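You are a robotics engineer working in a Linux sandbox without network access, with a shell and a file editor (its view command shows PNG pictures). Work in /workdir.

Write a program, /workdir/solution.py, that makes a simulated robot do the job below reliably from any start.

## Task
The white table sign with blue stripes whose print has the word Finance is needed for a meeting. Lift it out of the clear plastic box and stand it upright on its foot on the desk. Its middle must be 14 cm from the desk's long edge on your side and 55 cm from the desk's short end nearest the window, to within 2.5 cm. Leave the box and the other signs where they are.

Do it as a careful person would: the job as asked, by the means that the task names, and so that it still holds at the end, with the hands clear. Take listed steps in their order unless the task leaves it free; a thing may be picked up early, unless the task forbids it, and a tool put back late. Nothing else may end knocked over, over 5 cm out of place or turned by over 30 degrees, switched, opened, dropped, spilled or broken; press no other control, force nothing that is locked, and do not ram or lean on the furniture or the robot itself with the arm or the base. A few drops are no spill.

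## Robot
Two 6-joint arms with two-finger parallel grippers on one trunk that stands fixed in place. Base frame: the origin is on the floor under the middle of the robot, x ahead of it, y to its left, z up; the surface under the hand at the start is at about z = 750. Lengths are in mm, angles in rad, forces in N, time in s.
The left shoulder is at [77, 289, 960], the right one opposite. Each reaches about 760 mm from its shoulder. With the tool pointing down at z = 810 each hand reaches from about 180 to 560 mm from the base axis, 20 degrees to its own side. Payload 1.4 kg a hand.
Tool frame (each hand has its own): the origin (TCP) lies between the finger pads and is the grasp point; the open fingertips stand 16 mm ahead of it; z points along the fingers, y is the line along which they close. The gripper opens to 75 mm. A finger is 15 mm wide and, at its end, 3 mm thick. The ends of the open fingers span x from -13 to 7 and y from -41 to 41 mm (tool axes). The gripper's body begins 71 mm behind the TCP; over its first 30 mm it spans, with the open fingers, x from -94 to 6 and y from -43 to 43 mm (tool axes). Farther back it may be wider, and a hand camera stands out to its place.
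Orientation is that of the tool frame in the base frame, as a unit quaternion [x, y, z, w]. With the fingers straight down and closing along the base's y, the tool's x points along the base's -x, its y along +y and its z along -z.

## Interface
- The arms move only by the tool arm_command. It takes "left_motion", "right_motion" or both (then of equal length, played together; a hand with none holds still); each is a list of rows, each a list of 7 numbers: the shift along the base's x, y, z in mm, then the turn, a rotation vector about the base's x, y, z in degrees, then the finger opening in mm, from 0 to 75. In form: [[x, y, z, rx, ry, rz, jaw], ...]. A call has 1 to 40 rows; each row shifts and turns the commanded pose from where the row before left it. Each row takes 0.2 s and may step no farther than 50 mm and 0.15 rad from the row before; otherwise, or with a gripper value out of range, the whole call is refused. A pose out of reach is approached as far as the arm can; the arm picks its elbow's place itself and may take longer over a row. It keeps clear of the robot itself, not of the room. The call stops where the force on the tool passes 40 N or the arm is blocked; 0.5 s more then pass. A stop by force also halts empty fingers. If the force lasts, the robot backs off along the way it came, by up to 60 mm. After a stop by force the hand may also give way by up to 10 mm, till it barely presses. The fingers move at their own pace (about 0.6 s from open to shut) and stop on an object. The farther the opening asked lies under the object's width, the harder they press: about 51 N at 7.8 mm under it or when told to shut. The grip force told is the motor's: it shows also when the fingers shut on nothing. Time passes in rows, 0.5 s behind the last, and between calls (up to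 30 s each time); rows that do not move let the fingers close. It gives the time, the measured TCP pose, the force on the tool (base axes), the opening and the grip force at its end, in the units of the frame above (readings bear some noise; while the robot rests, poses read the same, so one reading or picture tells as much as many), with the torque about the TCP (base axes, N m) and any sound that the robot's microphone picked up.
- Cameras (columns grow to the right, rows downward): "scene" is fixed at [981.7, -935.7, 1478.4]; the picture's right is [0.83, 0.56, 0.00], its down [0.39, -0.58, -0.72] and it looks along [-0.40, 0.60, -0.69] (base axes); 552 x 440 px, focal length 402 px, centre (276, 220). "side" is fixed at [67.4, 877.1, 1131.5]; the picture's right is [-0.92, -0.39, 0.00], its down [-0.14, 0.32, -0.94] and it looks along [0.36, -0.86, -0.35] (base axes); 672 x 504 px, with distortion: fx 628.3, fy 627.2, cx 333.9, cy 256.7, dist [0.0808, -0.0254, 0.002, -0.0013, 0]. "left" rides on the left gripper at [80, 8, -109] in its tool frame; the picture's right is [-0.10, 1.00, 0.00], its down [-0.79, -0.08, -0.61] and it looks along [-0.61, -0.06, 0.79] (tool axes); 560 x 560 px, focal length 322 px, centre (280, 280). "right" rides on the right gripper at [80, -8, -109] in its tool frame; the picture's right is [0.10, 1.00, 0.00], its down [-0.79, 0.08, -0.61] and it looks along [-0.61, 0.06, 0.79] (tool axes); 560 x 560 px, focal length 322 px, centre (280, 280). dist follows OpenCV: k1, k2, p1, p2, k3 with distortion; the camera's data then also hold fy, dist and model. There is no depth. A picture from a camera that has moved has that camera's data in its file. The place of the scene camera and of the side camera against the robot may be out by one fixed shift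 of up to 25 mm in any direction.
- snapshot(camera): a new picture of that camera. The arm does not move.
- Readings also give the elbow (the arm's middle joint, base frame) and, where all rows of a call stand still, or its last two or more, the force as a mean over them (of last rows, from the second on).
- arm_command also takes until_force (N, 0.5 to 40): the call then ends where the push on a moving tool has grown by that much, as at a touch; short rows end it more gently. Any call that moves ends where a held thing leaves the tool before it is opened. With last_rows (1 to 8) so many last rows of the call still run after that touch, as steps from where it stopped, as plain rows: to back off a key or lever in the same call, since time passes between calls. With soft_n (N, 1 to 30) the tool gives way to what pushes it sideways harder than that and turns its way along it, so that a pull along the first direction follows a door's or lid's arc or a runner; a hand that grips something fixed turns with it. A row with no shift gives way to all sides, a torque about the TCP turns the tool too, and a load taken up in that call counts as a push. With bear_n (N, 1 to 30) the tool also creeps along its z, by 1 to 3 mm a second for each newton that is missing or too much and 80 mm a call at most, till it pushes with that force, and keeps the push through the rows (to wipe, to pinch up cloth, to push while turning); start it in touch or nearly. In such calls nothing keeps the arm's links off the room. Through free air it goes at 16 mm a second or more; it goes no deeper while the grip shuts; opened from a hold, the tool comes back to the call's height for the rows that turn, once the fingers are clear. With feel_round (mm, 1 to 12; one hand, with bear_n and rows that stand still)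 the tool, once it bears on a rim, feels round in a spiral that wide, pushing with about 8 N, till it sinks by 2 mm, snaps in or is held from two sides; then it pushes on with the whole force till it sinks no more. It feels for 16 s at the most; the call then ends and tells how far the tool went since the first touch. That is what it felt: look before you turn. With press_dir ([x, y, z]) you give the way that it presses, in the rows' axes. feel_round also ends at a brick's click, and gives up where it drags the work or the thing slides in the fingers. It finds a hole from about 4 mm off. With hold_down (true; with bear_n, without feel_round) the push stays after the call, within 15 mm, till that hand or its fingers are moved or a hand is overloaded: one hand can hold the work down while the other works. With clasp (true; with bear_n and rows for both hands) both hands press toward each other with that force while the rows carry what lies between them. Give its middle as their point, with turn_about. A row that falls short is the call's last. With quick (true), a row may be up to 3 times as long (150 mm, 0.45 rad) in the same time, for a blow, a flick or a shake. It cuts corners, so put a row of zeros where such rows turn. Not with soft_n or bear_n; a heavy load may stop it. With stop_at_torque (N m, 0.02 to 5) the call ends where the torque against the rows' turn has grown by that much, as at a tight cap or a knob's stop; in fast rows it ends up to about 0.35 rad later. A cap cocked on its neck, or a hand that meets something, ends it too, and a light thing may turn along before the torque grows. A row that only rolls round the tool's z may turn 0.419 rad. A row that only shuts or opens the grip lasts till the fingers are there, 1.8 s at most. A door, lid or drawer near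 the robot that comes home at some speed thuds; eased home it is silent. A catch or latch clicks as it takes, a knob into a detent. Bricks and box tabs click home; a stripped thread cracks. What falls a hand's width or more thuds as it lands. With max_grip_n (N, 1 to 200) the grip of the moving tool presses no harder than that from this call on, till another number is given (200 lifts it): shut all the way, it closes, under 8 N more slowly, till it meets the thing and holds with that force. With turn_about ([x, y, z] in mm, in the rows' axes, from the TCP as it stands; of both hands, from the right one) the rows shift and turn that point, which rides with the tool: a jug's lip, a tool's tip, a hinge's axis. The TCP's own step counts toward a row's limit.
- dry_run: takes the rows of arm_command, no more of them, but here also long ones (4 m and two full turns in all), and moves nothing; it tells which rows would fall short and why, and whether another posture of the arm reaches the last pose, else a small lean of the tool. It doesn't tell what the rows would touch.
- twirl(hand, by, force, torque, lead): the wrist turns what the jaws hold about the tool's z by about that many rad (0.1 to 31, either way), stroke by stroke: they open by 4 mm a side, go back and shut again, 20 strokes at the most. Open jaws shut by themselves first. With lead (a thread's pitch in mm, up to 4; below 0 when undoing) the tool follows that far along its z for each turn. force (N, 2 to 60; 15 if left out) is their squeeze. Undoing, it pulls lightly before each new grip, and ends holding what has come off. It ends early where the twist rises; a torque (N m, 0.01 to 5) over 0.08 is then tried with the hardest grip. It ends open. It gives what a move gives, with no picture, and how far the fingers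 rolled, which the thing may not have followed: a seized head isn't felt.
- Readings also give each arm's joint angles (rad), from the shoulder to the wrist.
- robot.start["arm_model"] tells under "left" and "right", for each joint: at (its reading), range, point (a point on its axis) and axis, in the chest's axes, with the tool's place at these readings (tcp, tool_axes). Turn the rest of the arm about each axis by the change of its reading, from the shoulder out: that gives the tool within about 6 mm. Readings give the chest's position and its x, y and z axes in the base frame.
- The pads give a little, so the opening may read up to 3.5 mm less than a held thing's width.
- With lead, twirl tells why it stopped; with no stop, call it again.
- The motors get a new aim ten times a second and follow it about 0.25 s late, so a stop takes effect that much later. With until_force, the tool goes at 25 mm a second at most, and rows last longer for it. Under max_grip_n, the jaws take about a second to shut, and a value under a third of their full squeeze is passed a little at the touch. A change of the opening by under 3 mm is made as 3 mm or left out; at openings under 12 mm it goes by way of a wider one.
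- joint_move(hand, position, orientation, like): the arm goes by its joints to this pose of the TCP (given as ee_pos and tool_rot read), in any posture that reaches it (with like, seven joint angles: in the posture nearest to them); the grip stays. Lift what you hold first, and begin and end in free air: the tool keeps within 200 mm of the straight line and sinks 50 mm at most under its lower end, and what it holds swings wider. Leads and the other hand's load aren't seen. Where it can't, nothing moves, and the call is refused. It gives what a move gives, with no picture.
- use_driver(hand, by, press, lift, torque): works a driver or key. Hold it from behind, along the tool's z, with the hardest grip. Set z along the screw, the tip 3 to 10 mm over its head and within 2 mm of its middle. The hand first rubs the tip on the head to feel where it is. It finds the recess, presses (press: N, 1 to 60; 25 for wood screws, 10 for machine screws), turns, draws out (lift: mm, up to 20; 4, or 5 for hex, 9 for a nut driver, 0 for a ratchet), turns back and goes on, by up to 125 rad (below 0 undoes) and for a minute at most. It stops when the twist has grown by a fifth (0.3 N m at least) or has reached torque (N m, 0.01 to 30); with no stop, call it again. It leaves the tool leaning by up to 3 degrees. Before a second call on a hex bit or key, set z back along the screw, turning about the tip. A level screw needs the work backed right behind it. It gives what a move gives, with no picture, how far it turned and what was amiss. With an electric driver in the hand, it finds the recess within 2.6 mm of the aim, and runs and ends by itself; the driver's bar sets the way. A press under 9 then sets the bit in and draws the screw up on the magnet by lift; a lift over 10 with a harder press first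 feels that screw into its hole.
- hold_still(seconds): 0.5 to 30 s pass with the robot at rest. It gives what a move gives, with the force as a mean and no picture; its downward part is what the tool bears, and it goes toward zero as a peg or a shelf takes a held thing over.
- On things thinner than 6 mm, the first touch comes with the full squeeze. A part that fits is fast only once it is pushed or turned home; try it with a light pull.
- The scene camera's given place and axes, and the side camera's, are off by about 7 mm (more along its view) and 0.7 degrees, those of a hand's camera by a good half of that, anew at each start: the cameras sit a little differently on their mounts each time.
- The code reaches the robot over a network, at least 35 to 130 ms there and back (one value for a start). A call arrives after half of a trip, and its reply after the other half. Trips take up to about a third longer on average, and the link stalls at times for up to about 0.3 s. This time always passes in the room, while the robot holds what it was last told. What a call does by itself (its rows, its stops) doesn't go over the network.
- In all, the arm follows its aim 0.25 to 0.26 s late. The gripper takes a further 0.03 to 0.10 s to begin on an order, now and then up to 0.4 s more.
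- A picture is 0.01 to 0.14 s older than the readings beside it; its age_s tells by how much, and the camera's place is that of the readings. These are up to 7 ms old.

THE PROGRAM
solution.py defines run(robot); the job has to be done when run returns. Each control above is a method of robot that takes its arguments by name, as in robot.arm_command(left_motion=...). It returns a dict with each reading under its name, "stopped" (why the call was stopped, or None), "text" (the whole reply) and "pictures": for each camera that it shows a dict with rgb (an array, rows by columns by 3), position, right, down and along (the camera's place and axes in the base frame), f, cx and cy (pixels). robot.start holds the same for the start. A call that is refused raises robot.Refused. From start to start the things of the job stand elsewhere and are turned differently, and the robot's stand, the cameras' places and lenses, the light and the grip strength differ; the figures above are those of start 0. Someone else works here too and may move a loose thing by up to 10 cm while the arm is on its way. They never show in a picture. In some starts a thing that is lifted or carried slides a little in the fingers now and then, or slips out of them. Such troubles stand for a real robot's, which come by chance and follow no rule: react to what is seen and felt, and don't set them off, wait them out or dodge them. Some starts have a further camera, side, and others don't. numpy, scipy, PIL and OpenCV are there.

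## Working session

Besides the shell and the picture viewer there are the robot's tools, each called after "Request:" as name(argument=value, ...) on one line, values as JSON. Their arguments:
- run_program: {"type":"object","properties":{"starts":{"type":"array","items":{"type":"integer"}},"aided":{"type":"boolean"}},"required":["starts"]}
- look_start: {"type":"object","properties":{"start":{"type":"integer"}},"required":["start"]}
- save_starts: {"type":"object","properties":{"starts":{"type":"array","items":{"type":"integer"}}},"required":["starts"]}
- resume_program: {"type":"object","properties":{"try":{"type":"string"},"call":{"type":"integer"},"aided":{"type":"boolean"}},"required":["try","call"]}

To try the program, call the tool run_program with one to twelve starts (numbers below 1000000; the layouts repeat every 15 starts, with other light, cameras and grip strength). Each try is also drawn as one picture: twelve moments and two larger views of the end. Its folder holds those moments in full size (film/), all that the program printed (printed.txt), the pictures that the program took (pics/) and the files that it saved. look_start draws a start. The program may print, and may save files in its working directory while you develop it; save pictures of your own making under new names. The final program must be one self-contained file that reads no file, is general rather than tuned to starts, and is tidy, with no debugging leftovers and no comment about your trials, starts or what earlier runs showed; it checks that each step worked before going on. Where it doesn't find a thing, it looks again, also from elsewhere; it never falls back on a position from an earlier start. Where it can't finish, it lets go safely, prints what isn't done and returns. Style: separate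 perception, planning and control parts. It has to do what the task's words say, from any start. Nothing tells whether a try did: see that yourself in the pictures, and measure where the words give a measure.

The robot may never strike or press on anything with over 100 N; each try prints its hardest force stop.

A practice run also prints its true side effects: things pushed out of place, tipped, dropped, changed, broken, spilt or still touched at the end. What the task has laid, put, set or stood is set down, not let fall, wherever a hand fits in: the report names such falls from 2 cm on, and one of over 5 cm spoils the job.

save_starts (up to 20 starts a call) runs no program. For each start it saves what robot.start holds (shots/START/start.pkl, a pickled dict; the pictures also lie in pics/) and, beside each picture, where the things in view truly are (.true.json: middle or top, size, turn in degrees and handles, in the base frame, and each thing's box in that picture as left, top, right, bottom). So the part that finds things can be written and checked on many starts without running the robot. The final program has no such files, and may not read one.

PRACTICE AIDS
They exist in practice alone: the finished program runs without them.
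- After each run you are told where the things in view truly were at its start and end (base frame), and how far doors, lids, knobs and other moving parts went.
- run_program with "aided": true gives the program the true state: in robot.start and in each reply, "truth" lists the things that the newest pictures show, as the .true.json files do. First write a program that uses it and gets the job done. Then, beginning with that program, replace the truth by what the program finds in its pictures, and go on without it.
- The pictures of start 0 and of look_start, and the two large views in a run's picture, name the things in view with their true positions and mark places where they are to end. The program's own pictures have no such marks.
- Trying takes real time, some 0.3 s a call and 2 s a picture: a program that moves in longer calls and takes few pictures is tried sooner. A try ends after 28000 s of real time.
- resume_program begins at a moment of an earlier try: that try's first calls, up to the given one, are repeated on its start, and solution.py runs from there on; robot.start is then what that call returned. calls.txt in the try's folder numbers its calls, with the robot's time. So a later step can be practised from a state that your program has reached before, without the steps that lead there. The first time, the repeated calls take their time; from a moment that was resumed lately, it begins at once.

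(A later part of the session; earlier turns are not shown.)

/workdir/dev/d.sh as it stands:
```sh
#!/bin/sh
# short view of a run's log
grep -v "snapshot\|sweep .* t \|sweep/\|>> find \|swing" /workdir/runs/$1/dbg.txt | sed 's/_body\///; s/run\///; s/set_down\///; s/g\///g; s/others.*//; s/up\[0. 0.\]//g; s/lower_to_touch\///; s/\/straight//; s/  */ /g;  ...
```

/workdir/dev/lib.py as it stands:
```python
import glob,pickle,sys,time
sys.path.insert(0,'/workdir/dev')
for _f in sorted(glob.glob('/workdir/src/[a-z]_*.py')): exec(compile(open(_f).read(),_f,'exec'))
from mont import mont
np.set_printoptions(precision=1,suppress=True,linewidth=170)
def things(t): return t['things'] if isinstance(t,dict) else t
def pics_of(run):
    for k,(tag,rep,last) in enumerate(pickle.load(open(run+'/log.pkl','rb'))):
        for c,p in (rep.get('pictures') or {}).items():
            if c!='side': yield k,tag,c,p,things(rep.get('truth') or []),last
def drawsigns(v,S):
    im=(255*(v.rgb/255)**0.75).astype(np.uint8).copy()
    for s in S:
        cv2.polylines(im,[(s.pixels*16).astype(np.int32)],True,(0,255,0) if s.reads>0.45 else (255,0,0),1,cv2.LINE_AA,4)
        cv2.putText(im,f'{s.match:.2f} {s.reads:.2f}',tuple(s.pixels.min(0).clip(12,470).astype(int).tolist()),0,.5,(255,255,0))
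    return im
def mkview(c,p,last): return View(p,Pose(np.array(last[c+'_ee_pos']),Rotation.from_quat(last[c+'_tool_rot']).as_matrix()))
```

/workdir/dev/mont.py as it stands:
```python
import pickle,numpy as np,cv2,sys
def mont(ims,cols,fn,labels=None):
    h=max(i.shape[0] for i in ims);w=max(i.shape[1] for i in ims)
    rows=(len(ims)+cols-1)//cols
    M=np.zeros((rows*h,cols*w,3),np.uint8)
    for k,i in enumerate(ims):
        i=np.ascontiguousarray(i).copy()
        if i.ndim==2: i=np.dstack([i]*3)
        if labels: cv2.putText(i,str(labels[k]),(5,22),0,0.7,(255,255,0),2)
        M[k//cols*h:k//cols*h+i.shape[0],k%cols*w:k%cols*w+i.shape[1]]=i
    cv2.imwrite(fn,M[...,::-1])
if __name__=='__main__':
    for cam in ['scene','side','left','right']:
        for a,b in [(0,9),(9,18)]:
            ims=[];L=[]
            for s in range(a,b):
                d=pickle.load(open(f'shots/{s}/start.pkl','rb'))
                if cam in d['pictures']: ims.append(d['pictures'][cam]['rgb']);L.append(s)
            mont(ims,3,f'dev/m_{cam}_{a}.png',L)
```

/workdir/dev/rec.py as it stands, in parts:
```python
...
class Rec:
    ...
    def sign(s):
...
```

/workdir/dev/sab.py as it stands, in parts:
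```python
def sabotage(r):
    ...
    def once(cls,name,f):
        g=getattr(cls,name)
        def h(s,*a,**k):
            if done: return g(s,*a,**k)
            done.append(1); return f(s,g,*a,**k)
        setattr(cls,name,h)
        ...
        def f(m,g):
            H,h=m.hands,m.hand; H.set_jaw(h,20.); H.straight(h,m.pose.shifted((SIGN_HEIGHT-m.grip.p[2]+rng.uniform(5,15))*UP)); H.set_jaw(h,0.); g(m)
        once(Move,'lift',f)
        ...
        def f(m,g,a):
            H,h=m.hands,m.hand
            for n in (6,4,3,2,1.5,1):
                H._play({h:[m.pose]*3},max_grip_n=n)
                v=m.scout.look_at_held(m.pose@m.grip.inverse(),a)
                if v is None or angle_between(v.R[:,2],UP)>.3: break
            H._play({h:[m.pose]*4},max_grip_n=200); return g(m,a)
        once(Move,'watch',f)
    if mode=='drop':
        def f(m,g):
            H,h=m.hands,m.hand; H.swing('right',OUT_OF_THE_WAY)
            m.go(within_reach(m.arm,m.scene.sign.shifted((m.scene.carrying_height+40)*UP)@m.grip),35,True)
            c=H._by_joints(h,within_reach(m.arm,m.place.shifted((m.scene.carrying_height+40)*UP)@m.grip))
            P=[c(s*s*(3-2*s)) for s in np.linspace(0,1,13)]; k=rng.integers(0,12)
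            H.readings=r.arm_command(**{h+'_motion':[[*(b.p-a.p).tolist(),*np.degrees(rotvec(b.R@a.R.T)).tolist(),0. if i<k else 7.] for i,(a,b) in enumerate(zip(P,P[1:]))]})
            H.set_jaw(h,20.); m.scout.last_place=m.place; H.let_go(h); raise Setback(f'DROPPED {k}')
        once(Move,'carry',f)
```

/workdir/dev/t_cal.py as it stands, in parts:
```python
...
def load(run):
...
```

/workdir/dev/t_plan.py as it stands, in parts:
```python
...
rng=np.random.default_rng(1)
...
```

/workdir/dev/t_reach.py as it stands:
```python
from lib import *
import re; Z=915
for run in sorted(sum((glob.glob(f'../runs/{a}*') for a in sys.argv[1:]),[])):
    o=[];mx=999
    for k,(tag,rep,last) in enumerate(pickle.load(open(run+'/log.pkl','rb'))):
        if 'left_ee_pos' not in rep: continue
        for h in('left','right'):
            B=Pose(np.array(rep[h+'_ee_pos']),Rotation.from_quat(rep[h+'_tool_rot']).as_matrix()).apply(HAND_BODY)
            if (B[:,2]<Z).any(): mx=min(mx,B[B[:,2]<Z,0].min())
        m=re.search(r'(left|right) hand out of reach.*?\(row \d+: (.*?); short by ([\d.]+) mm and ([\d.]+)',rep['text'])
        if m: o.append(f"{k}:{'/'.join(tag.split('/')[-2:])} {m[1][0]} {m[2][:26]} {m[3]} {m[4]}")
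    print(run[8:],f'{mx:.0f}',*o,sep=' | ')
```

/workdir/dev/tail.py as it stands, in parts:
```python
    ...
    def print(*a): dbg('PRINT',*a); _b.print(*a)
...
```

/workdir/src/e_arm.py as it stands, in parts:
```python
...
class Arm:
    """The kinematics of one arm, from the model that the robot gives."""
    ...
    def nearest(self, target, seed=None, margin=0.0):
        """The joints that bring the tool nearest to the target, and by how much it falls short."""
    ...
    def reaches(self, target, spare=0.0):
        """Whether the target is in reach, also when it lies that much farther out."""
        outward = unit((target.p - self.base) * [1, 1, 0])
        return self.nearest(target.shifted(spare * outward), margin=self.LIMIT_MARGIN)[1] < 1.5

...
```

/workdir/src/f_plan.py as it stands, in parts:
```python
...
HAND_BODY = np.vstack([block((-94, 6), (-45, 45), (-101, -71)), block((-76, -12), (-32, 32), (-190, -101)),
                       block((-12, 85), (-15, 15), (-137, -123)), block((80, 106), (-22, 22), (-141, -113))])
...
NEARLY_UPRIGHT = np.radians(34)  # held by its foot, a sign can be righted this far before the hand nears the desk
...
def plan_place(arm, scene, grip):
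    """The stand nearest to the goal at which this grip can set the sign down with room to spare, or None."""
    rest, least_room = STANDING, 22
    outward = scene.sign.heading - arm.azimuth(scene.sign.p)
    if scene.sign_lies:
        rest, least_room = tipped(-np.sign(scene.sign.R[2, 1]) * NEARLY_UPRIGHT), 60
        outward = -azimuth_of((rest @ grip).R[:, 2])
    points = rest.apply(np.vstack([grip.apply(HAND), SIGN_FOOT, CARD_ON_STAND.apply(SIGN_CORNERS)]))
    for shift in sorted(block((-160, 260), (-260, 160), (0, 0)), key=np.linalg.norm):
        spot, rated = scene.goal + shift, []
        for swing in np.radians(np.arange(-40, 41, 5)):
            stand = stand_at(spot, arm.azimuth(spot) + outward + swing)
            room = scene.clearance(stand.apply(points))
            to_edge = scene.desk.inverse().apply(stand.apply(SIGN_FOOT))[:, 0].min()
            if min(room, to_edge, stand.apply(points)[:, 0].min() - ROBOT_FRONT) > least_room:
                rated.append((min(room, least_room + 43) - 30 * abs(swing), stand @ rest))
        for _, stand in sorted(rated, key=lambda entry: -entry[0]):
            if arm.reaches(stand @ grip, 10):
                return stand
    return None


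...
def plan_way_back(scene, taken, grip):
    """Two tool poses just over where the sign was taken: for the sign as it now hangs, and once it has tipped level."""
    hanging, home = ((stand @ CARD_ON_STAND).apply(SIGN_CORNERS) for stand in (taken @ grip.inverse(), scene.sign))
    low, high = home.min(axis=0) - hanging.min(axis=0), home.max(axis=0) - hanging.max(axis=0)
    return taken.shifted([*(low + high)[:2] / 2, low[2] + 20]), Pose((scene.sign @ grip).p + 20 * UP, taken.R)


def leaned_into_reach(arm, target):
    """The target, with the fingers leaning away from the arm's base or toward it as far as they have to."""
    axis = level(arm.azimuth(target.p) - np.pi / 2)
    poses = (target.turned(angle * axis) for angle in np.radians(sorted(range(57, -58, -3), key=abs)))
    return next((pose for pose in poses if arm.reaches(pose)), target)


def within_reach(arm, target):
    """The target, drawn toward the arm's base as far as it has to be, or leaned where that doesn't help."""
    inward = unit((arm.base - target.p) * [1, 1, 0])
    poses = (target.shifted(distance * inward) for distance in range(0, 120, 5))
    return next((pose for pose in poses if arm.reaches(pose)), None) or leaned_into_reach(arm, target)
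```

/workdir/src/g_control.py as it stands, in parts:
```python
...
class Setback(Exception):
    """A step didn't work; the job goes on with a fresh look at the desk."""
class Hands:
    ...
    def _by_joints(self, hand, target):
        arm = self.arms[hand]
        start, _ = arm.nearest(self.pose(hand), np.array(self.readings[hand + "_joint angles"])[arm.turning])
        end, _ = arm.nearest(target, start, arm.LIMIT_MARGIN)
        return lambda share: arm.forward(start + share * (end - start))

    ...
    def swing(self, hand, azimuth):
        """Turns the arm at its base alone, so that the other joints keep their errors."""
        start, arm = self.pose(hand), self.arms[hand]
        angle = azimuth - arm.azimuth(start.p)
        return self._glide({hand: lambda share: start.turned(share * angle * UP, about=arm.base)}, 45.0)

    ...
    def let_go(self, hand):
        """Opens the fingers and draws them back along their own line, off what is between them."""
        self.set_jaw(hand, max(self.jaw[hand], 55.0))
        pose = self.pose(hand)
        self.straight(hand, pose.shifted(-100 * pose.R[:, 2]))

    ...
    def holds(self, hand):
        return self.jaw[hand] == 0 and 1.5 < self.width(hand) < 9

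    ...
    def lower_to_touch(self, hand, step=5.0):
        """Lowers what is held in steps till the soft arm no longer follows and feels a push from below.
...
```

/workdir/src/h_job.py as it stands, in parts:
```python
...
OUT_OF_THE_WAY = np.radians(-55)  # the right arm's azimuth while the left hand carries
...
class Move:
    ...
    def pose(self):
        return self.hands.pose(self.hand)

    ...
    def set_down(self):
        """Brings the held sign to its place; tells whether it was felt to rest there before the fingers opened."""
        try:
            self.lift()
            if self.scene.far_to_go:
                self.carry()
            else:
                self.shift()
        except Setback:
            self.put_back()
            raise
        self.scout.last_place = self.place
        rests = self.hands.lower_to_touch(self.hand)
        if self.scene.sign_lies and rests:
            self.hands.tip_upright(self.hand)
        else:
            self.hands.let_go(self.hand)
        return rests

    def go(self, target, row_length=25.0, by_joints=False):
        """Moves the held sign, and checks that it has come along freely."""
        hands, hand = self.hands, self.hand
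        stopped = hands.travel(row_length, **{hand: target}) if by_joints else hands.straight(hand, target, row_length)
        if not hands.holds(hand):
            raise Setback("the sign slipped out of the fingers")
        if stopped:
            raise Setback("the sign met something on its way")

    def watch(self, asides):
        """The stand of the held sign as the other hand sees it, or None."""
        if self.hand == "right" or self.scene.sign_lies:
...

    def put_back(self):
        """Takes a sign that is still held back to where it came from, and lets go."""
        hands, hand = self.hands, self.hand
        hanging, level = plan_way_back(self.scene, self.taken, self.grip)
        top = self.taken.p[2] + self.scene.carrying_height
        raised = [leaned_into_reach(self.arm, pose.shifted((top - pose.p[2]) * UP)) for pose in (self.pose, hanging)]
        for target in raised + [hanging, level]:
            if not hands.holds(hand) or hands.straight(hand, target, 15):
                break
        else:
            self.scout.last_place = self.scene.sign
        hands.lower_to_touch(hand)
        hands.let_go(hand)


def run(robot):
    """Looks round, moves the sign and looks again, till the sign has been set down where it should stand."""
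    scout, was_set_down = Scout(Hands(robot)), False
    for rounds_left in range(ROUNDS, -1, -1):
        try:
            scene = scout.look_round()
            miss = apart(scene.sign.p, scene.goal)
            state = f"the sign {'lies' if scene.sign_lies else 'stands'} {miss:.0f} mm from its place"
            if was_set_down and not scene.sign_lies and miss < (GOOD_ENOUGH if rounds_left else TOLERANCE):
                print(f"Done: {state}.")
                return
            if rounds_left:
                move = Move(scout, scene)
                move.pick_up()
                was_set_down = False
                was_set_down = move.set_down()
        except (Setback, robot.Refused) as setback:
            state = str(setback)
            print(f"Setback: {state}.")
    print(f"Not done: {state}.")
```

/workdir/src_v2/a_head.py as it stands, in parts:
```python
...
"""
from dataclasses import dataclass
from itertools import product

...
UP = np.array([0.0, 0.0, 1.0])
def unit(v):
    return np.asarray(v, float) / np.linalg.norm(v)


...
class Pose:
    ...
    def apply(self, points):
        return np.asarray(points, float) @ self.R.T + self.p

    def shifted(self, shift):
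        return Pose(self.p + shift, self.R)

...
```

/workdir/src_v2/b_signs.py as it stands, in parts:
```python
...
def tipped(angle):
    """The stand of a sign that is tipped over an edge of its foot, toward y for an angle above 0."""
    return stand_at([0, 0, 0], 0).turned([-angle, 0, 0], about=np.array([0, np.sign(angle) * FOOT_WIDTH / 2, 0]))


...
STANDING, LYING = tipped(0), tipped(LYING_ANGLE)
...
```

```bash
cd /workdir/dev; python - <<'E'
from lib import *
L=pickle.load(open('../runs/023_start82/log.pkl','rb'))
A=Arm(L[0][1],'right'); print(A.limits)
for k in (86,87):
    rep=L[k][1]; print(rep['text'][:520]); print(rep['right_joint angles'])
rep=L[86][1]; P=Pose(np.array(rep['right_ee_pos']),Rotation.from_quat(rep['right_tool_rot']).as_matrix())
back=-unit(P.R[:,2]*[1,1,0])
for a,d in((0,0),(0,18),(25,18),(50,0)): 
    t=P.shifted(a*back-d*UP); print(A.nearest(t),t.apply(HAND_BODY).min(0))
E
python t_reach.py 021 023 | cut -c1-400
```

```text
[[-2.6 -1.5  0.  -1.5  0.  -2.1]
 [ 3.   2.1  3.1  1.5  3.1  2.1]]
time: 145.8
left_ee_pos: [389.3, 242.2, 1065.3]
left_tool_rot: [0.499, 0.839, -0.111, 0.19]
left_force: [1.9, 0.1, 1.4]
left_mean force: [2.13, 0.28, 1.4]
left_wrist_torque: [0.01, 0.0, 0.05]
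left_width: 0.0
left_grip_force: 43.2
left_joint angles: [0.096, 0.145, 0.0, 1.325, 1.408, 1.21, -0.929]
left_elbow: [118.1, 294.0, 1220.9]
right_ee_pos: [380.8, -164.9, 783.2]
right_tool_rot: [0.546, 0.691, 0.367, 0.298]
right_force: [0.7, 1.6, 2.5]
right_mean force: [0.53, 0.83, 2.56]
right_wrist_torque: [-0.07, 0.06, 0.01]

[0.307, 0.677, 0.0, 2.871, -1.389, 1.644, 1.606]
time: 147.4
left_ee_pos: [389.2, 242.3, 1065.1]
left_tool_rot: [0.499, 0.839, -0.111, 0.19]
left_force: [2.2, 0.5, 0.6]
left_wrist_torque: [0.03, 0.02, -0.01]
left_width: 0.0
left_grip_force: 42.8
left_joint angles: [0.096, 0.145, 0.0, 1.325, 1.408, 1.21, -0.929]
left_elbow: [118.1, 294.0, 1220.9]
right_ee_pos: [382.3, -164.1, 780.5]
right_tool_rot: [0.543, 0.679, 0.387, 0.307]
right_force: [0.8, 0.5, 2.5]
right_wrist_torque: [-0.07, 0.05, -0.01]
right_width: 16.0
right_grip_force: 0.1
right_joint angles: [0.307, 0
[0.307, 0.787, 0.0, 2.868, -1.545, 1.641, 1.616]
(array([ 0.3,  0.7,  2.9, -1.4,  1.6,  1.6]), 0.00022902061295236535) [ 211.8 -280.9  784.9]
(array([ 0.3,  0.8,  2.8, -1.5,  1.6,  1.6]), 0.0006971908765042687) [ 211.8 -280.9  766.9]
(array([ 0.3,  0.8,  2.9, -1.5,  1.7,  1.6]), 6.473847977582089) [ 187.4 -286.3  766.9]
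(array([ 0.3,  0.7,  3. , -1.5,  1.7,  1.6]), 8.19563716516342) [ 163.  -291.8  784.9]
021_start61 | 173 | 84:go/straight r joint 4 at its end (1 is a 7.0 0.0
021_start66 | 230 | 56:go/straight l joint 4 at its end (1 is a 5.0 0.0
021_start69 | 269
021_start71 | 255 | 58:go/travel l the arm is stretched 21.0 0.105
023_start80 | 217
023_start81 | 196
023_start82 | 156 | 87:set_down/tip_upright r joint 4 at its end (1 is a 7.0 0.0
023_start83 | 98 | 77:go/travel r joint 6 at its end (1 is a 1.0 0.07 | 78:go/straight r joint 6 at its end (1 is a 5.0 0.017 | 79:go/straight r joint 6 at its end (1 is a 4.0 0.017 | 80:go/straight r joint 6 at its end (1 is a 4.0 0.017 | 90:lower_to_touch/nudge r the arm would meet the rob 4.0 0.0 | 93:raise_hands/straight r joint 4, 6 at its end (1 i 22.0 0.0 | 98:sweep/travel r the arm would m
023_start84 | 326
023_start85 | 196
023_start86 | 153
023_start87 | 209
```

```bash
cd /workdir; python - <<'E'
def sub(f,a,b,d='src/'):
    s=open(d+f).read(); assert s.count(a)==1,(f,a,s.count(a)); open(d+f,'w').write(s.replace(a,b))
sub('g_control.py',"""        end, _ = arm.nearest(target, start, arm.LIMIT_MARGIN)
""","""        end, _ = min((arm.nearest(target, seed, arm.LIMIT_MARGIN) for seed in (start, arm.rest)), key=lambda found: round(found[1]))
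""")
sub('f_plan.py',"    rest, least_room = STANDING, 22\n","    rest, least_room, spares = STANDING, 22, (10,)\n")
sub('f_plan.py',"        rest, least_room = tipped(-np.sign(scene.sign.R[2, 1]) * NEARLY_UPRIGHT), 60\n","        rest, least_room, spares = tipped(-np.sign(scene.sign.R[2, 1]) * NEARLY_UPRIGHT), 60, (-80, 10)\n")
sub('f_plan.py',"            if arm.reaches(stand @ grip, 10):","            if all(arm.reaches(stand @ grip, spare) for spare in spares):")
sub('h_job.py',"""        except Setback:
            self.put_back()""","""        except (Setback, self.hands.robot.Refused):
            self.put_back()""")
sub('h_job.py',"""            raise Setback("the sign met something on its way")
""","""            raise Setback("the sign met something on its way")
        if np.linalg.norm(self.pose.p - target.p) > 50:
            raise Setback("the arm fell short of where it was sent")
""")
s=open('src/h_job.py').read(); i=s.index('    def put_back'); j=s.index('def run(')
open('src/h_job.py','w').write(s[:i]+'''    def put_back(self):
        """Takes a sign that is still held back to where it came from, and lets go."""
        if self.hands.holds(self.hand):
            hanging, flat = plan_way_back(self.scene, self.taken, self.grip)
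            top = self.taken.p[2] + self.scene.carrying_height
            here, there = (leaned_into_reach(self.arm, pose.shifted((top - pose.p[2]) * UP)) for pose in (self.pose, hanging))
            with suppress(Setback):
                for target in (here, there, hanging, flat):
                    self.go(target, 15, by_joints=target is there)
                self.scout.last_place = self.scene.sign
            self.hands.lower_to_touch(self.hand)
        self.hands.let_go(self.hand)


'''+s[j:])
sub('a_head.py',"from dataclasses import dataclass\n","from contextlib import suppress\nfrom dataclasses import dataclass\n")
sub('sab.py',"np.linspace(0,1,13)]; k=rng.integers(0,12)","np.linspace(0,1,21)]; k=rng.integers(0,19)",'dev/')
sub('sab.py',"rng.uniform(5,15)","rng.uniform(12,20)",'dev/')
sub('sab.py',"    if mode=='drop':","""    if mode=='back':
        def f(m,g):
            m.hands.swing('right',OUT_OF_THE_WAY)
            for stand in (m.scene.sign,m.place): m.go(within_reach(m.arm,stand.shifted((m.scene.carrying_height+40)*UP)@m.grip),35,True)
            raise Setback('BACK')
        once(Move,'carry',f)
    if mode=='drop':""",'dev/')
E
cd dev; python t_plan.py b | cut -c1-150 & python t_plan.py d > /tmp/d.txt; wait; cat /tmp/d.txt; cd ..;  dev/mk.sh "drop" 1
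```

```text
0 lying [569. 105.] 0 L off 50 z 2 tilt 0 room 8 lift 0 -> [  14. -101.] h-110 low 30 3s | R off -0 z 50 tilt 0 room 91 lift 1 v2 -> [0. 0.] h127 low 
1 lying [519. 209.] 180 L off -0 z 2 tilt 5 room 20 lift 0 -> [ 31. -14.] h20 low 29 0s | R off -0 z 50 tilt 0 room 113 lift 1 v4 -> [0. 0.] h24 low 1
2 lying [472. 252.] 0 L off -0 z 2 tilt 0 room 30 lift 0 -> [ 24. -11.] h-103 low 30 0s | R off -0 z 50 tilt 0 room 83 lift 1 v2 -> [0. 0.] h80 low 12
3 lying [519. 297.] 180 L off -0 z 2 tilt 0 room 30 lift 0 -> [30. -4.] h-0 low 30 0s | R off -0 z 50 tilt 0 room 88 lift 1 v4 -> [0. 0.] h3 low 120 0
4 lying [619. 275.] 0 L off 60 z 2 tilt 10 room 7 lift 0 -> [ 4. 50.] h-96 low 29 1s | R off -0 z 50 tilt 0 room 82 lift 1 v2 -> [0. 0.] h37 low 120 0
5 lying [569. 101.] 180 L off 60 z 2 tilt 10 room 7 lift 0 -> [ 34. -22.] h58 low 29 1s | R off -0 z 50 tilt 0 room 57 lift 1 v2 -> [0. 0.] h62 low 12
6 lying [519. 245.] 0 L off -0 z 2 tilt 0 room 30 lift 0 -> [30. -4.] h-176 low 30 0s | R off -0 z 50 tilt 0 room 102 lift 1 v4 -> [0. 0.] h6 low 120 
7 lying [521. 190.] 180 L off -0 z 2 tilt 5 room 20 lift 0 -> [ 4. -2.] h65 low 29 0s | R off -0 z 50 tilt 0 room 74 lift 1 v4 -> [0. 0.] h66 low 120 
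8 lying [569. 269.] 0 L off -0 z 2 tilt 10 room 9 lift 0 -> [13.  7.] h-133 low 29 0s | R off -0 z 50 tilt 0 room 101 lift 1 v4 -> [0. 0.] h46 low 120
9 lying [519. 309.] 180 L off -0 z 2 tilt 0 room 30 lift 0 -> [30. -4.] h-0 low 30 0s | R off -0 z 50 tilt 0 room 76 lift 1 v4 -> [0. 0.] h3 low 120 0
10 lying [519. 104.] 0 L off -0 z 2 tilt 0 room 30 lift 0 -> [ 30. -94.] h-174 low 30 2s | R off -0 z 50 tilt 0 room 152 lift 1 v4 -> [0. 0.] h9 low 1
11 lying [519.  64.] 180 L off 60 z 2 tilt 10 room 7 lift 0 -> [ 84. -62.] h56 low 29 3s | R off -0 z 50 tilt 0 room 57 lift 1 v2 -> [0. 0.] h109 low 
12 lying [569. 216.] 0 L off -0 z 2 tilt 10 room 9 lift 0 -> [ 24. -21.] h-106 low 29 0s | R off -0 z 50 tilt 0 room 71 lift 1 v2 -> [0. 0.] h78 low 1
13 lying [569. 166.] 180 L off 60 z 2 tilt 10 room 7 lift 0 -> [30. -4.] h6 low 29 0s | R off -0 z 50 tilt 0 room 119 lift 1 v4 -> [0. 0.] h8 low 120 
14 lying [619. 248.] 0 L off 60 z 2 tilt 10 room 7 lift 0 -> [ 4. 19.] h-97 low 29 0s | R off -0 z 50 tilt 0 room 80 lift 1 v2 -> [0. 0.] h80 low 120 
0 lying [ 350. -184.] 90 R off -0 z 2 tilt 0 room 50 lift 1 -> [ 13. -57.] h-43 low 30 1s | R off -0 z 50 tilt 0 room 101 lift 1 v2 -> [0. 0.] h-34 low 120 0s
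1 lying [ 342. -159.] 173 R off -0 z 2 tilt 0 room 139 lift 1 -> [54. -1.] h77 low 30 1s | R off -0 z 50 tilt 0 room 87 lift 1 v2 -> [0. 0.] h80 low 120 0s
2 lying [ 390. -190.] 169 R off -0 z 2 tilt 0 room 124 lift 1 -> [ 4. -1.] h74 low 30 0s | R off -0 z 50 tilt 0 room 73 lift 1 v2 -> [0. 0.] h75 low 120 0s
3 lying [ 372. -149.] 44 R off -0 z 2 tilt 0 room 83 lift 1 -> [74. 40.] h-86 low 30 2s | R off -0 z 50 tilt 0 room 91 lift 1 v2 -> [0. 0.] h93 low 120 0s
4 lying [ 530. -173.] 150 R off -0 z 2 tilt 0 room 101 lift 0 -> [ 4. 50.] h95 low 30 1s | R off -0 z 50 tilt 0 room 81 lift 1 v2 -> [0. 0.] h128 low 120 0s
5 lying [ 328. -108.] 127 R off -0 z 2 tilt 0 room 84 lift 1 -> [  4. -21.] h74 low 30 0s | R off -0 z 50 tilt 0 room 73 lift 1 v2 -> [0. 0.] h77 low 120 0s
6 lying [ 361. -173.] 91 R off -0 z 2 tilt 0 room 99 lift 1 -> [74. 82.] h-60 low 30 4s | R off -0 z 50 tilt 0 room 89 lift 1 v2 -> [0. 0.] h-35 low 120 0s
7 lying [ 468. -162.] 109 R off -0 z 2 tilt 0 room 91 lift 1 -> [ 4. -1.] h74 low 30 0s | R off -0 z 50 tilt 0 room 79 lift 1 v2 -> [0. 0.] h75 low 120 0s
8 lying [ 370. -230.] 52 R off -0 z 2 tilt 0 room 97 lift 1 -> [14. 42.] h-58 low 30 1s | R off -0 z 50 tilt 0 room 116 lift 1 v2 -> [0. 0.] h-63 low 120 0s
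9 lying [304. -51.] 110 R off -0 z 2 tilt 0 room 109 lift 1 -> [64. 60.] h-83 low 30 2s | R off -0 z 50 tilt 0 room 97 lift 1 v2 -> [0. 0.] h133 low 120 0s
10 lying [ 280. -158.] 151 R off -0 z 2 tilt 0 room 68 lift 1 -> [ 54. -41.] h72 low 30 1s | R off -0 z 50 tilt 0 room 68 lift 1 v2 -> [0. 0.] h120 low 120 0s
11 lying [ 429. -248.] 117 R off -0 z 2 tilt 0 room 68 lift 1 -> [ 54. -71.] h75 low 30 2s | R off -0 z 50 tilt 0 room 73 lift 1 v2 -> [0. 0.] h130 low 120 0s
12 lying [ 356. -107.] -28 R off -0 z 2 tilt 0 room 56 lift 0 -> [13.  3.] h-46 low 30 0s | R off -0 z 50 tilt 0 room 103 lift 1 v2 -> [0. 0.] h-46 low 120 0s
13 lying [ 382. -119.] -43 R off -0 z 2 tilt 0 room 67 lift 0 -> [34. 42.] h-66 low 30 1s | R off -0 z 50 tilt 0 room 106 lift 1 v2 -> [0. 0.] h-71 low 120 0s
14 lying [ 535. -153.] 112 R off -0 z 2 tilt 0 room 84 lift 0 -> [ 4. 20.] h90 low 30 0s | R off -0 z 50 tilt 0 room 79 lift 1 v2 -> [0. 0.] h88 low 120 0s
```

Request:
run_program(starts=[84,88,89,90,91,92], aided=true)

```text
start 84: the program ran to its end; ended at 169 s after 109 calls; force stops 0; side effects: none; picture: runs/024_start84/film.png
truly, at the start (base frame, mm): table sign middle [520.0, 338.0, 808.0], turned 0.0 degrees; right desk top [490.0, -80.0, 750.0], turned -90.0 degrees; left latch of the clear box middle [517.0, 548.0, 860.0], turned to 158.0 degrees (shut 0.0, open 158.0); right latch of the clear box middle [521.0, 132.0, 860.0], turned to 158.0 degrees (shut 0.0, open 158.0); table sign middle [396.0, -303.0, 804.0], turned 174.0 degrees; clear storage box middle [519.0, 340.0, 822.0], turned -89.0 degrees; table sign middle [600.0, 700.0, 804.0], turned -76.0 degrees
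truly, at the end (base frame, mm): table sign middle [338.0, -153.0, 804.0], turned -30.0 degrees; right desk top [490.0, -80.0, 750.0], turned -90.0 degrees; right latch of the clear box middle [520.0, 132.0, 860.0], turned to 158.0 degrees (shut 0.0, open 158.0); clear storage box middle [518.0, 340.0, 822.0], turned -90.0 degrees; table sign middle [396.0, -303.0, 804.0], turned 174.0 degrees; left latch of the clear box middle [516.0, 548.0, 860.0], turned to 158.0 degrees (shut 0.0, open 158.0)
truly, parts that move: left latch of the clear box turns from 0 (shut) to 158 (open) degrees: 158 at the start, 158 to 158 on the way, 158 at the end; right latch of the clear box turns from 0 (shut) to 158 (open) degrees: 158 at the start, 158 to 158 on the way, 158 at the end
Setback: DROPPED 2.
Done: the sign stands 3 mm from its place.

start 88: the program ran to its end; ended at 250 s after 156 calls; force stops 0; side effects: none; picture: runs/024_start88/film.png
truly, at the start (base frame, mm): table sign middle [570.0, 195.0, 808.0], turned 0.0 degrees; right desk top [540.0, -180.0, 750.0], turned -90.0 degrees; left latch of the clear box middle [567.0, 405.0, 860.0], turned to 158.0 degrees (shut 0.0, open 158.0); right latch of the clear box middle [571.0, -11.0, 860.0], turned to 158.0 degrees (shut 0.0, open 158.0); table sign middle [650.0, 600.0, 804.0], turned -76.0 degrees; table sign middle [446.0, -446.0, 804.0], turned 174.0 degrees; clear storage box middle [569.0, 197.0, 822.0], turned -89.0 degrees
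truly, at the end (base frame, mm): table sign middle [387.0, -257.0, 804.0], turned 43.0 degrees; right desk top [540.0, -180.0, 750.0], turned -90.0 degrees; clear storage box middle [569.0, 197.0, 822.0], turned -89.0 degrees; left latch of the clear box middle [567.0, 405.0, 860.0], turned to 158.0 degrees (shut 0.0, open 158.0); table sign middle [446.0, -446.0, 804.0], turned 174.0 degrees; right latch of the clear box middle [571.0, -11.0, 860.0], turned to 158.0 degrees (shut 0.0, open 158.0)
truly, parts that move: left latch of the clear box turns from 0 (shut) to 158 (open) degrees: 158 at the start, 158 to 158 on the way, 158 at the end; right latch of the clear box turns from 0 (shut) to 158 (open) degrees: 158 at the start, 158 to 158 on the way, 158 at the end; earbud case lid turns from 0 (shut) to 100 (open) degrees: -0 at the start, -0 to -0 on the way, -0 at the end; right cable flap turns from 0 (shut) to 100 (open) degrees: -0 at the start, -0 to -0 on the way, -0 at the end
Setback: DROPPED 15.
Setback: the sign slipped out of the fingers.
Done: the sign stands 3 mm from its place.

start 89: the program ran to its end; ended at 370 s after 248 calls; force stops 0; side effects: none; picture: runs/024_start89/film.png
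truly, at the start (base frame, mm): table sign middle [620.0, 215.0, 808.0], turned 0.0 degrees; right desk top [590.0, -180.0, 750.0], turned -90.0 degrees; left latch of the clear box middle [617.0, 425.0, 860.0], turned to 158.0 degrees (shut 0.0, open 158.0); right latch of the clear box middle [621.0, 9.0, 860.0], turned to 158.0 degrees (shut 0.0, open 158.0); table sign middle [700.0, 600.0, 804.0], turned -76.0 degrees; table sign middle [496.0, -426.0, 804.0], turned 174.0 degrees; clear storage box middle [619.0, 217.0, 822.0], turned -89.0 degrees
truly, at the end (base frame, mm): table sign middle [434.0, -250.0, 804.0], turned -64.0 degrees; right desk top [590.0, -180.0, 750.0], turned -90.0 degrees; clear storage box middle [619.0, 217.0, 822.0], turned -89.0 degrees; left latch of the clear box middle [617.0, 425.0, 860.0], turned to 158.0 degrees (shut 0.0, open 158.0); right latch of the clear box middle [621.0, 9.0, 860.0], turned to 158.0 degrees (shut 0.0, open 158.0); table sign middle [496.0, -426.0, 804.0], turned 174.0 degrees
truly, parts that move: left latch of the clear box turns from 0 (shut) to 158 (open) degrees: 158 at the start, 158 to 158 on the way, 158 at the end; right latch of the clear box turns from 0 (shut) to 158 (open) degrees: 158 at the start, 158 to 158 on the way, 158 at the end
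Setback: the hand met something on its way down.
Setback: the hand met something on its way down.
Setback: the hand met something on its way down.
Setback: the hand met something on its way down.
Setback: DROPPED 15.
Done: the sign stands 6 mm from its place.

start 90: the program ran to its end; ended at 292 s after 165 calls; force stops 0; side effects: sign tipped; picture: runs/024_start90/film.png
truly, at the start (base frame, mm): table sign middle [570.0, 72.0, 808.0], turned 0.0 degrees; right desk top [540.0, -130.0, 750.0], turned -90.0 degrees; left latch of the clear box middle [567.0, 282.0, 860.0], turned to 158.0 degrees (shut 0.0, open 158.0); right latch of the clear box middle [571.0, -134.0, 860.0], turned to 158.0 degrees (shut 0.0, open 158.0); table sign middle [650.0, 650.0, 804.0], turned -76.0 degrees; clear storage box middle [569.0, 74.0, 822.0], turned -89.0 degrees
truly, at the end (base frame, mm): table sign middle [589.0, -388.0, 764.0], turned 80.0 degrees; right desk top [540.0, -130.0, 750.0], turned -90.0 degrees; left latch of the clear box middle [564.0, 279.0, 860.0], turned to 158.0 degrees (shut 0.0, open 158.0); clear storage box middle [568.0, 71.0, 822.0], turned -89.0 degrees; table sign middle [446.0, -569.0, 804.0], turned 174.0 degrees
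truly, parts that move: left latch of the clear box turns from 0 (shut) to 158 (open) degrees: 158 at the start, 158 to 158 on the way, 158 at the end; right latch of the clear box turns from 0 (shut) to 158 (open) degrees: 158 at the start, 158 to 158 on the way, 158 at the end; right cable flap turns from 0 (shut) to 100 (open) degrees: -0 at the start, -0 to -0 on the way, -0 at the end
Setback: DROPPED 8.
Setback: there is no room in reach to set the sign down.
Setback: the sign slipped out of the fingers.
Setback: no grip on the sign is in reach.
Setback: no grip on the sign is in reach.
Setback: no grip on the sign is in reach.
Setback: no grip on the sign is in reach.
Setback: no grip on the sign is in reach.
Not done: the sign lies 230 mm from its place.

start 91: the program ran to its end; ended at 162 s after 100 calls; force stops 0; side effects: none; picture: runs/024_start91/film.png
truly, at the start (base frame, mm): table sign middle [520.0, 238.0, 808.0], turned 0.0 degrees; right desk top [490.0, -130.0, 750.0], turned -90.0 degrees; left latch of the clear box middle [517.0, 448.0, 860.0], turned to 158.0 degrees (shut 0.0, open 158.0); right latch of the clear box middle [521.0, 32.0, 860.0], turned to 158.0 degrees (shut 0.0, open 158.0); table sign middle [396.0, -403.0, 804.0], turned 174.0 degrees; table sign middle [600.0, 650.0, 804.0], turned -76.0 degrees; clear storage box middle [519.0, 240.0, 822.0], turned -89.0 degrees; table sign middle [711.0, -211.0, 804.0], turned -67.0 degrees
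truly, at the end (base frame, mm): table sign middle [340.0, -199.0, 804.0], turned -44.0 degrees; right desk top [490.0, -130.0, 750.0], turned -90.0 degrees; clear storage box middle [517.0, 237.0, 822.0], turned -90.0 degrees; left latch of the clear box middle [516.0, 445.0, 860.0], turned to 158.0 degrees (shut 0.0, open 158.0); right latch of the clear box middle [517.0, 29.0, 860.0], turned to 158.0 degrees (shut 0.0, open 158.0); table sign middle [396.0, -403.0, 804.0], turned 174.0 degrees
truly, parts that move: left latch of the clear box turns from 0 (shut) to 158 (open) degrees: 158 at the start, 158 to 158 on the way, 158 at the end; right latch of the clear box turns from 0 (shut) to 158 (open) degrees: 158 at the start, 158 to 158 on the way, 158 at the end; right cable flap turns from 0 (shut) to 100 (open) degrees: -0 at the start, -0 to -0 on the way, -0 at the end
Setback: DROPPED 7.
Done: the sign stands 3 mm from its place.

start 92: the program ran to its end; ended at 213 s after 128 calls; force stops 0; side effects: none; picture: runs/024_start92/film.png
truly, at the start (base frame, mm): table sign middle [473.0, 219.0, 808.0], turned 0.0 degrees; right desk top [540.0, -80.0, 750.0], turned -90.0 degrees; clear storage box middle [472.0, 221.0, 822.0], turned -89.0 degrees; right latch of the clear box middle [474.0, 13.0, 860.0], turned to 158.0 degrees (shut 0.0, open 158.0); left latch of the clear box middle [470.0, 429.0, 860.0], turned to 158.0 degrees (shut 0.0, open 158.0); table sign middle [349.0, -421.0, 804.0], turned 174.0 degrees; table sign middle [664.0, -230.0, 804.0], turned -67.0 degrees
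truly, at the end (base frame, mm): table sign middle [391.0, -154.0, 804.0], turned -96.0 degrees; right desk top [540.0, -80.0, 750.0], turned -90.0 degrees; clear storage box middle [458.0, 215.0, 822.0], turned -93.0 degrees; left latch of the clear box middle [468.0, 423.0, 860.0], turned to 158.0 degrees (shut 0.0, open 158.0); table sign middle [349.0, -421.0, 804.0], turned 174.0 degrees; right latch of the clear box middle [449.0, 8.0, 860.0], turned to 158.0 degrees (shut 0.0, open 158.0)
truly, parts that move: right latch of the clear box turns from 0 (shut) to 158 (open) degrees: 158 at the start, 158 to 158 on the way, 158 at the end; left latch of the clear box turns from 0 (shut) to 158 (open) degrees: 158 at the start, 158 to 158 on the way, 158 at the end; right cable flap turns from 0 (shut) to 100 (open) degrees: -0 at the start, -0 to -0 on the way, -0 at the end; earbud case lid turns from 0 (shut) to 100 (open) degrees: -0 at the start, -0 to -0 on the way, -0 at the end
Setback: DROPPED 6.
Done: the sign stands 1 mm from its place.
```

```bash
cd /workdir; python dev/sum.py 024; dev/d.sh 024_start89 200 | head -52 | cut -c1-200
```

```text
024_start84 SABOTAGE drop | seen[184. 495.] g60/58/10 dz-6 4t3f42 1t1f226 W-60.1,,0.2,40.4 1t1f238 rel[171. 472.] rel[171. 472.] SETBACK: DROPPED 2. | seen[160. 480.] g50/58/10 dz-6 4t3f44 1t1f227 W-50.1,,0.3,37.9 1t1f245 0t5f236 0t5f127 1t1f42 BLIND rel[-2. -3.] | seen[-2.  2.]
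024_start88 SABOTAGE drop | seen[176. 430.] g65/49/30 dz-0 5t3f37 -1t1f228 W-65.2,,0.2,48.6 1t1f248 rel[-39.  52.] rel[-39.  52.] SETBACK: DROPPED 15. | seen[-7. 99.] g-0/106/0 dz31 0t101f31 1t103f194 1t103f238 -62t36f247 167t103f-22 rel[202.   4.] SETBACK: THE SIGN SLIPPED OUT OF THE FINGERS. | seen[157.  24.] g-0/106/30 dz31 1t103f22 176t0f0 224t0f0 194t0f0 87t0f0 -13t0f0 -41t0f0 | seen[16. 15.] g-0/58/0 dz-7 4t1f13 4t1f27 4t1f25 rel[-3. -7.] | seen[ 3. -2.]
024_start89 SABOTAGE drop | seen[180. 441.] g65/52/35 SETBACK: THE HAND MET SOMETHING ON ITS WAY DOWN. | seen[181. 454.] g65/52/35 SETBACK: THE HAND MET SOMETHING ON ITS WAY DOWN. | seen[181. 453.] g65/52/35 SETBACK: THE HAND MET SOMETHING ON ITS WAY DOWN. | seen[181. 453.] g65/52/35 SETBACK: THE HAND MET SOMETHING ON ITS WAY DOWN. | seen[182. 456.] g65/49/35 dz9 6t3f26 1t1f229 W-64.9,-0.1,67. 2t0f260 rel[ 11. 112.] rel[ 11. 112.] SETBACK: DROPPED 15. | seen[  5. 113.] g-0/58/0 dz-7 2t2f10 0t1f34 -0t0f32 rel[ 8. -8.] | seen[15. -6.] g-0/58/0 dz-6 2t2f13 1t0f33 0t0f30 rel[-6.  0.] | seen[-6.  1.]
024_start90 SABOTAGE drop | seen[181. 256.] g65/49/30 dz4 5t4f29 -1t1f228 W-65.,,-0.,,57.7 2t1f242 rel[210. 242.] rel[210. 242.] SETBACK: DROPPED 8. | seen[154. 215.] g10/106/35 SETBACK: THERE IS NO ROOM IN REACH TO SET THE SIGN DOW | seen[149. 213.] g5/106/35 dz32 1t102f25 -6t93f184 -8t90f212 256t102f-21 rel[ 199. -188.] SETBACK: THE SIGN SLIPPED OUT OF THE FINGERS. | seen[ 156. -174.] g SETBACK: NO GRIP ON THE SIGN IS IN REACH. | seen[ 153. -175.] g SETBACK: NO GRIP ON THE SIGN IS IN REACH. | seen[ 154. -174.] g SETBACK: NO GRIP ON THE SIGN IS IN REACH. | seen[ 155. -175.] g SETBACK: NO GRIP ON THE SIGN IS IN REACH. | seen[ 156. -174.] g SETBACK: NO GRIP ON THE SIGN IS IN REACH. | seen[ 150. -174.] NOT DONE: THE SIGN LIES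 230 MM FROM ITS PLACE.
024_start91 SABOTAGE drop | seen[180. 436.] g55/55/15 dz-4 3t3f42 1t1f227 W-55.1,-0.1,44.9 0t1f251 rel[186. 343.] rel[186. 343.] SETBACK: DROPPED 7. | seen[189. 335.] g65/55/15 dz-2 5t4f37 1t1f229 W-65.,,0.1,49.8 3t1f241 5t1f252 6t1f139 6t1f47 7t0f20 rel[0. 1.] | seen[0. 3.]
024_start92 SABOTAGE drop | seen[ 85. 363.] g60/58/10 dz-6 4t3f43 0t1f222 W-60.2,-0.1,39.4 1t1f249 rel[ 68. 358.] rel[ 68. 358.] SETBACK: DROPPED 6. | seen[ 73. 300.] g-0/106/0 dz28 1t102f24 4t106f190 5t107f204 -42t39f235 -45t35f127 -44t36f25 -45t35f0 | seen[36. -6.] g-0/58/0 dz-3 1t2f11 2t0f33 2t1f28 rel[ 1. -4.] | seen[ 1. -1.]
SABOTAGE drop
 1 look_round/raise_hands l t 1.2 n 3 d [0. 0. 68.8] at [334.8 516.3 1013. ] F [-0.9, 0.6, -2.7] w 75.0 
 2 look_round/raise_hands r t 2.4 n 3 d [0. 0. 25.5] at [309.6 -118.2 1015.4] F [-4.8, -1.6, -4.3] w 75.0 
 >> find_box [620.7 194.1 750. ] h0 
 >> look_round goal [441. -247.3 750. ] sign [620.7 194.1 750.6] h179 box [620.7 194.1 750. ] h0 
 17 pick_up/measure/measure/travel l t 21.4 n 7 d [153.1 12.6 -91.8] at [541.4 244.8 989.5] F [-6.6, 0.7, -2.3] w 0.0 | S [620. 215. 808.] y0 t0 foot754
 >> measure [626.3 208.7 750.3] h-178 err [-0.4 0.8 -0. ] m0.97 r0.74
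 >> find_box [626.3 211.7 750. ] h2 
 >> plan_grip off 65 depth 52 tilt 35
 19 pick_up/measure/measure/travel l t 25.5 n 10 d [18.2 22. -63.7] at [562.6 269.9 916.2] F [5.9, -0.2, 1.0] w 0.0 | S [620. 215. 808.] y0 t0 foot754
 21 pick_up/measure/measure/travel l t 28.2 n 6 d [0.9 -138.1 9.6] at [563.1 135.1 935.6] F [-6.1, 2.3, -1.5] w 0.0 | S [620. 215. 808.] y0 t0 foot754
 >> measure [630.5 209.9 750.3] h2 err [0.6 2.4 -0. ] m0.88 r0.60
 >> plan_place [441. -247.3 750. ] h-44 
 23 pick_up l t 30.4 n 6 d [2.4 72.9 -19.8] at [566. 206.5 906. ] F [6.0, -1.5, 0.5] w 61.7 | S [620. 215. 808.] y0 t0 foot754
 24 pick_up/<genexpr>/lower_through_free_air l t 32.4 n 4 d [-0.5 1.5 -30.2] at [566.1 207.8 879.1] F [3.2, -1.0, 0.8] w 61.7 | S [620. 215. 808.] y0 t0 foot754
 25 pick_up/<genexpr>/lower_through_free_air l t 34.5 n 5 d [-0.6 0.2 -35.3] at [567.5 206.9 852.9] F [-0.5, 0.5, 2.2] w 61.7 | S [620. 215. 808.] y0 t0 foot754
 26 pick_up/<genexpr>/lower_through_free_air l t 35.7 n 3 d [-2. 1.1 -9.1] at [565.7 208.4 843.5] F [0.0, 0.4, 1.3] w 61.7 | S [620. 215. 808.] y0 t0 foot754
 27 pick_up/<genexpr>/lower_through_free_air l t 37.5 n 3 d [-0.2 -0.4 -25.7] at [566.3 207.2 818.8] F [-1.9, 0.2, 3.1] w 61.7 | S [620. 215. 808.] y0 t0 foot754
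 28 pick_up/<genexpr>/lower_through_free_air l t 38.8 n 3 d [-0.8 0.8 -13. ] at [566. 208.1 817.5] F [-5.2, 1.4, 6.8] w 61.7 | S [620. 215. 808.] y0 t0 foot754
 29 pick_up/<genexpr>/lower_through_free_air l t 40.0 n 3 d [-0.5 -0.1 -11.7] at [566.3 207.9 816.8] F [-3.3, -0.4, 13.1] w 61.7 | S [620. 215. 808.] y0 t0 foot754
PRINT Setback: the hand met something on its way down.
 30 look_round/raise_hands l t 42.4 n 9 d [0. 0. 203.2] at [561.2 210.3 982.1] F [-1.6, 0.0, -2.3] w 61.7 | S [620. 215. 808.] y0 t0 foot754
 >> find_box [620.7 194.1 750. ] h0 
 >> look_round goal [440.2 -259.3 750. ] sign [621. 194.8 750.7] h179 box [620.7 194.1 750. ] h0 
 45 pick_up/measure/measure/travel l t 63.5 n 7 d [154.7 11. -90. ] at [543.9 249. 990.7] F [-5.2, -0.2, -1.9] w 0.0 | S [620. 215. 808.] y0 t0 foot754
 >> measure [626.6 208.7 750.3] h-178 err [-0.4 0.7 0. ] m0.97 r0.76
 >> find_box [626.3 211. 750. ] h2 
 >> plan_grip off 65 depth 52 tilt 35
 47 pick_up/measure/measure/travel l t 68.3 n 10 d [16. 17.8 -64.9] at [561.6 270. 917.2] F [-1.2, 1.1, -1.1] w 0.0 | S [620. 215. 808.] y0 t0 foot754
 49 pick_up/measure/measure/travel l t 71.0 n 6 d [2.2 -138.1 8.6] at [563.6 130.3 932.6] F [-4.8, 2.1, -1.0] w 0.0 | S [620. 215. 808.] y0 t0 foot754
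 >> measure [630.6 210.1 750.3] h2 err [0.7 2.4 -0. ] m0.90 r0.59
 >> plan_place [440.2 -259.3 750. ] h-45 
 51 pick_up l t 73.2 n 6 d [2.1 77.9 -16.8] at [564.4 206.7 907.5] F [6.2, -2.1, 0.0] w 61.8 | S [620. 215. 808.] y0 t0 foot754
 52 pick_up/<genexpr>/lower_through_free_air l t 75.3 n 5 d [1.3 1.5 -31.7] at [568.4 208.4 887. ] F [0.8, 0.0, 1.4] w 61.8 | S [620. 215. 808.] y0 t0 foot754
 53 pick_up/<genexpr>/lower_through_free_air l t 76.5 n 3 d [-2.7 -0.2 -11.2] at [565.9 208.5 879.3] F [0.2, -0.3, 1.5] w 61.8 | S [620. 215. 808.] y0 t0 foot754
 54 pick_up/<genexpr>/lower_through_free_air l t 78.7 n 5 d [-0.2 -0.3 -35.5] at [566.5 207.4 843.5] F [0.1, -0.4, 1.4] w 61.8 | S [620. 215. 808.] y0 t0 foot754
 55 pick_up/<genexpr>/lower_through_free_air l t 80.5 n 3 d [-0.8 0.8 -25.7] at [564.6 208.3 818.3] F [0.1, -0.1, 1.8] w 61.8 | S [620. 215. 808.] y0 t0 foot754
 56 pick_up/<genexpr>/lower_through_free_air l t 81.7 n 3 d [1.1 -0.1 -12.5] at [565.2 207.3 816.8] F [-3.2, 0.2, 7.9] w 61.8 | S [620. 215. 808.] y0 t0 foot754
 57 pick_up/<genexpr>/lower_through_free_air l t 82.9 n 3 d [0.5 0.9 -11. ] at [565.6 208.4 816.2] F [-3.5, -0.4, 14.3] w 61.8 | S [620. 215. 808.] y0 t0 foot754
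PRINT Setback: the hand met something on its way down.
 58 look_round/raise_hands l t 85.3 n 9 d [0. 0. 203.8] at [565.5 209. 982.8] F [-0.5, 0.8, -3.3] w 61.8 | S [620. 215. 808.] y0 t0 foot754
 >> find_box [620.7 194.1 750. ] h0 
 >> look_round goal [440.4 -258.2 750. ] sign [621. 195.1 750.7] h179 box [620.7 194.1 750. ] h0 
 73 pick_up/measure/measure/travel l t 106.2 n 7 d [155.4 7.7 -91.9] at [541.2 245.6 988.8] F [-6.7, -0.3, -1.7] w 0.0 | S [620. 215. 808.] y0 t0 foot754
 >> measure [626.5 208.4 750.3] h-178 err [-0.4 0.8 0. ] m0.97 r0.74
 >> find_box [626.2 210.5 750. ] h2 
 >> plan_grip off 65 depth 52 tilt 35
 75 pick_up/measure/measure/travel l t 111.1 n 10 d [18.5 20.8 -63. ] at [562.7 269.2 917.6] F [7.5, -0.4, 0.7] w 0.0 | S [620. 215. 808.] y0 t0 foot754
 77 pick_up/measure/measure/travel l t 113.8 n 6 d [1.1 -137.8 8.2] at [566.3 130.7 934.7] F [-6.4, 3.9, -1.2] w 0.0 | S [620. 215. 808.] y0 t0 foot754
 >> measure [629.9 209.6 750.3] h2 err [0.6 2.4 -0. ] m0.91 r0.64
 >> plan_place [440.4 -258.2 750. ] h-45 
 79 pick_up l t 115.9 n 6 d [-1.4 77. -18.9] at [563.4 206.8 905.8] F [4.2, -2.1, 1.4] w 61.4 | S [620. 215. 808.] y0 t0 foot754
```

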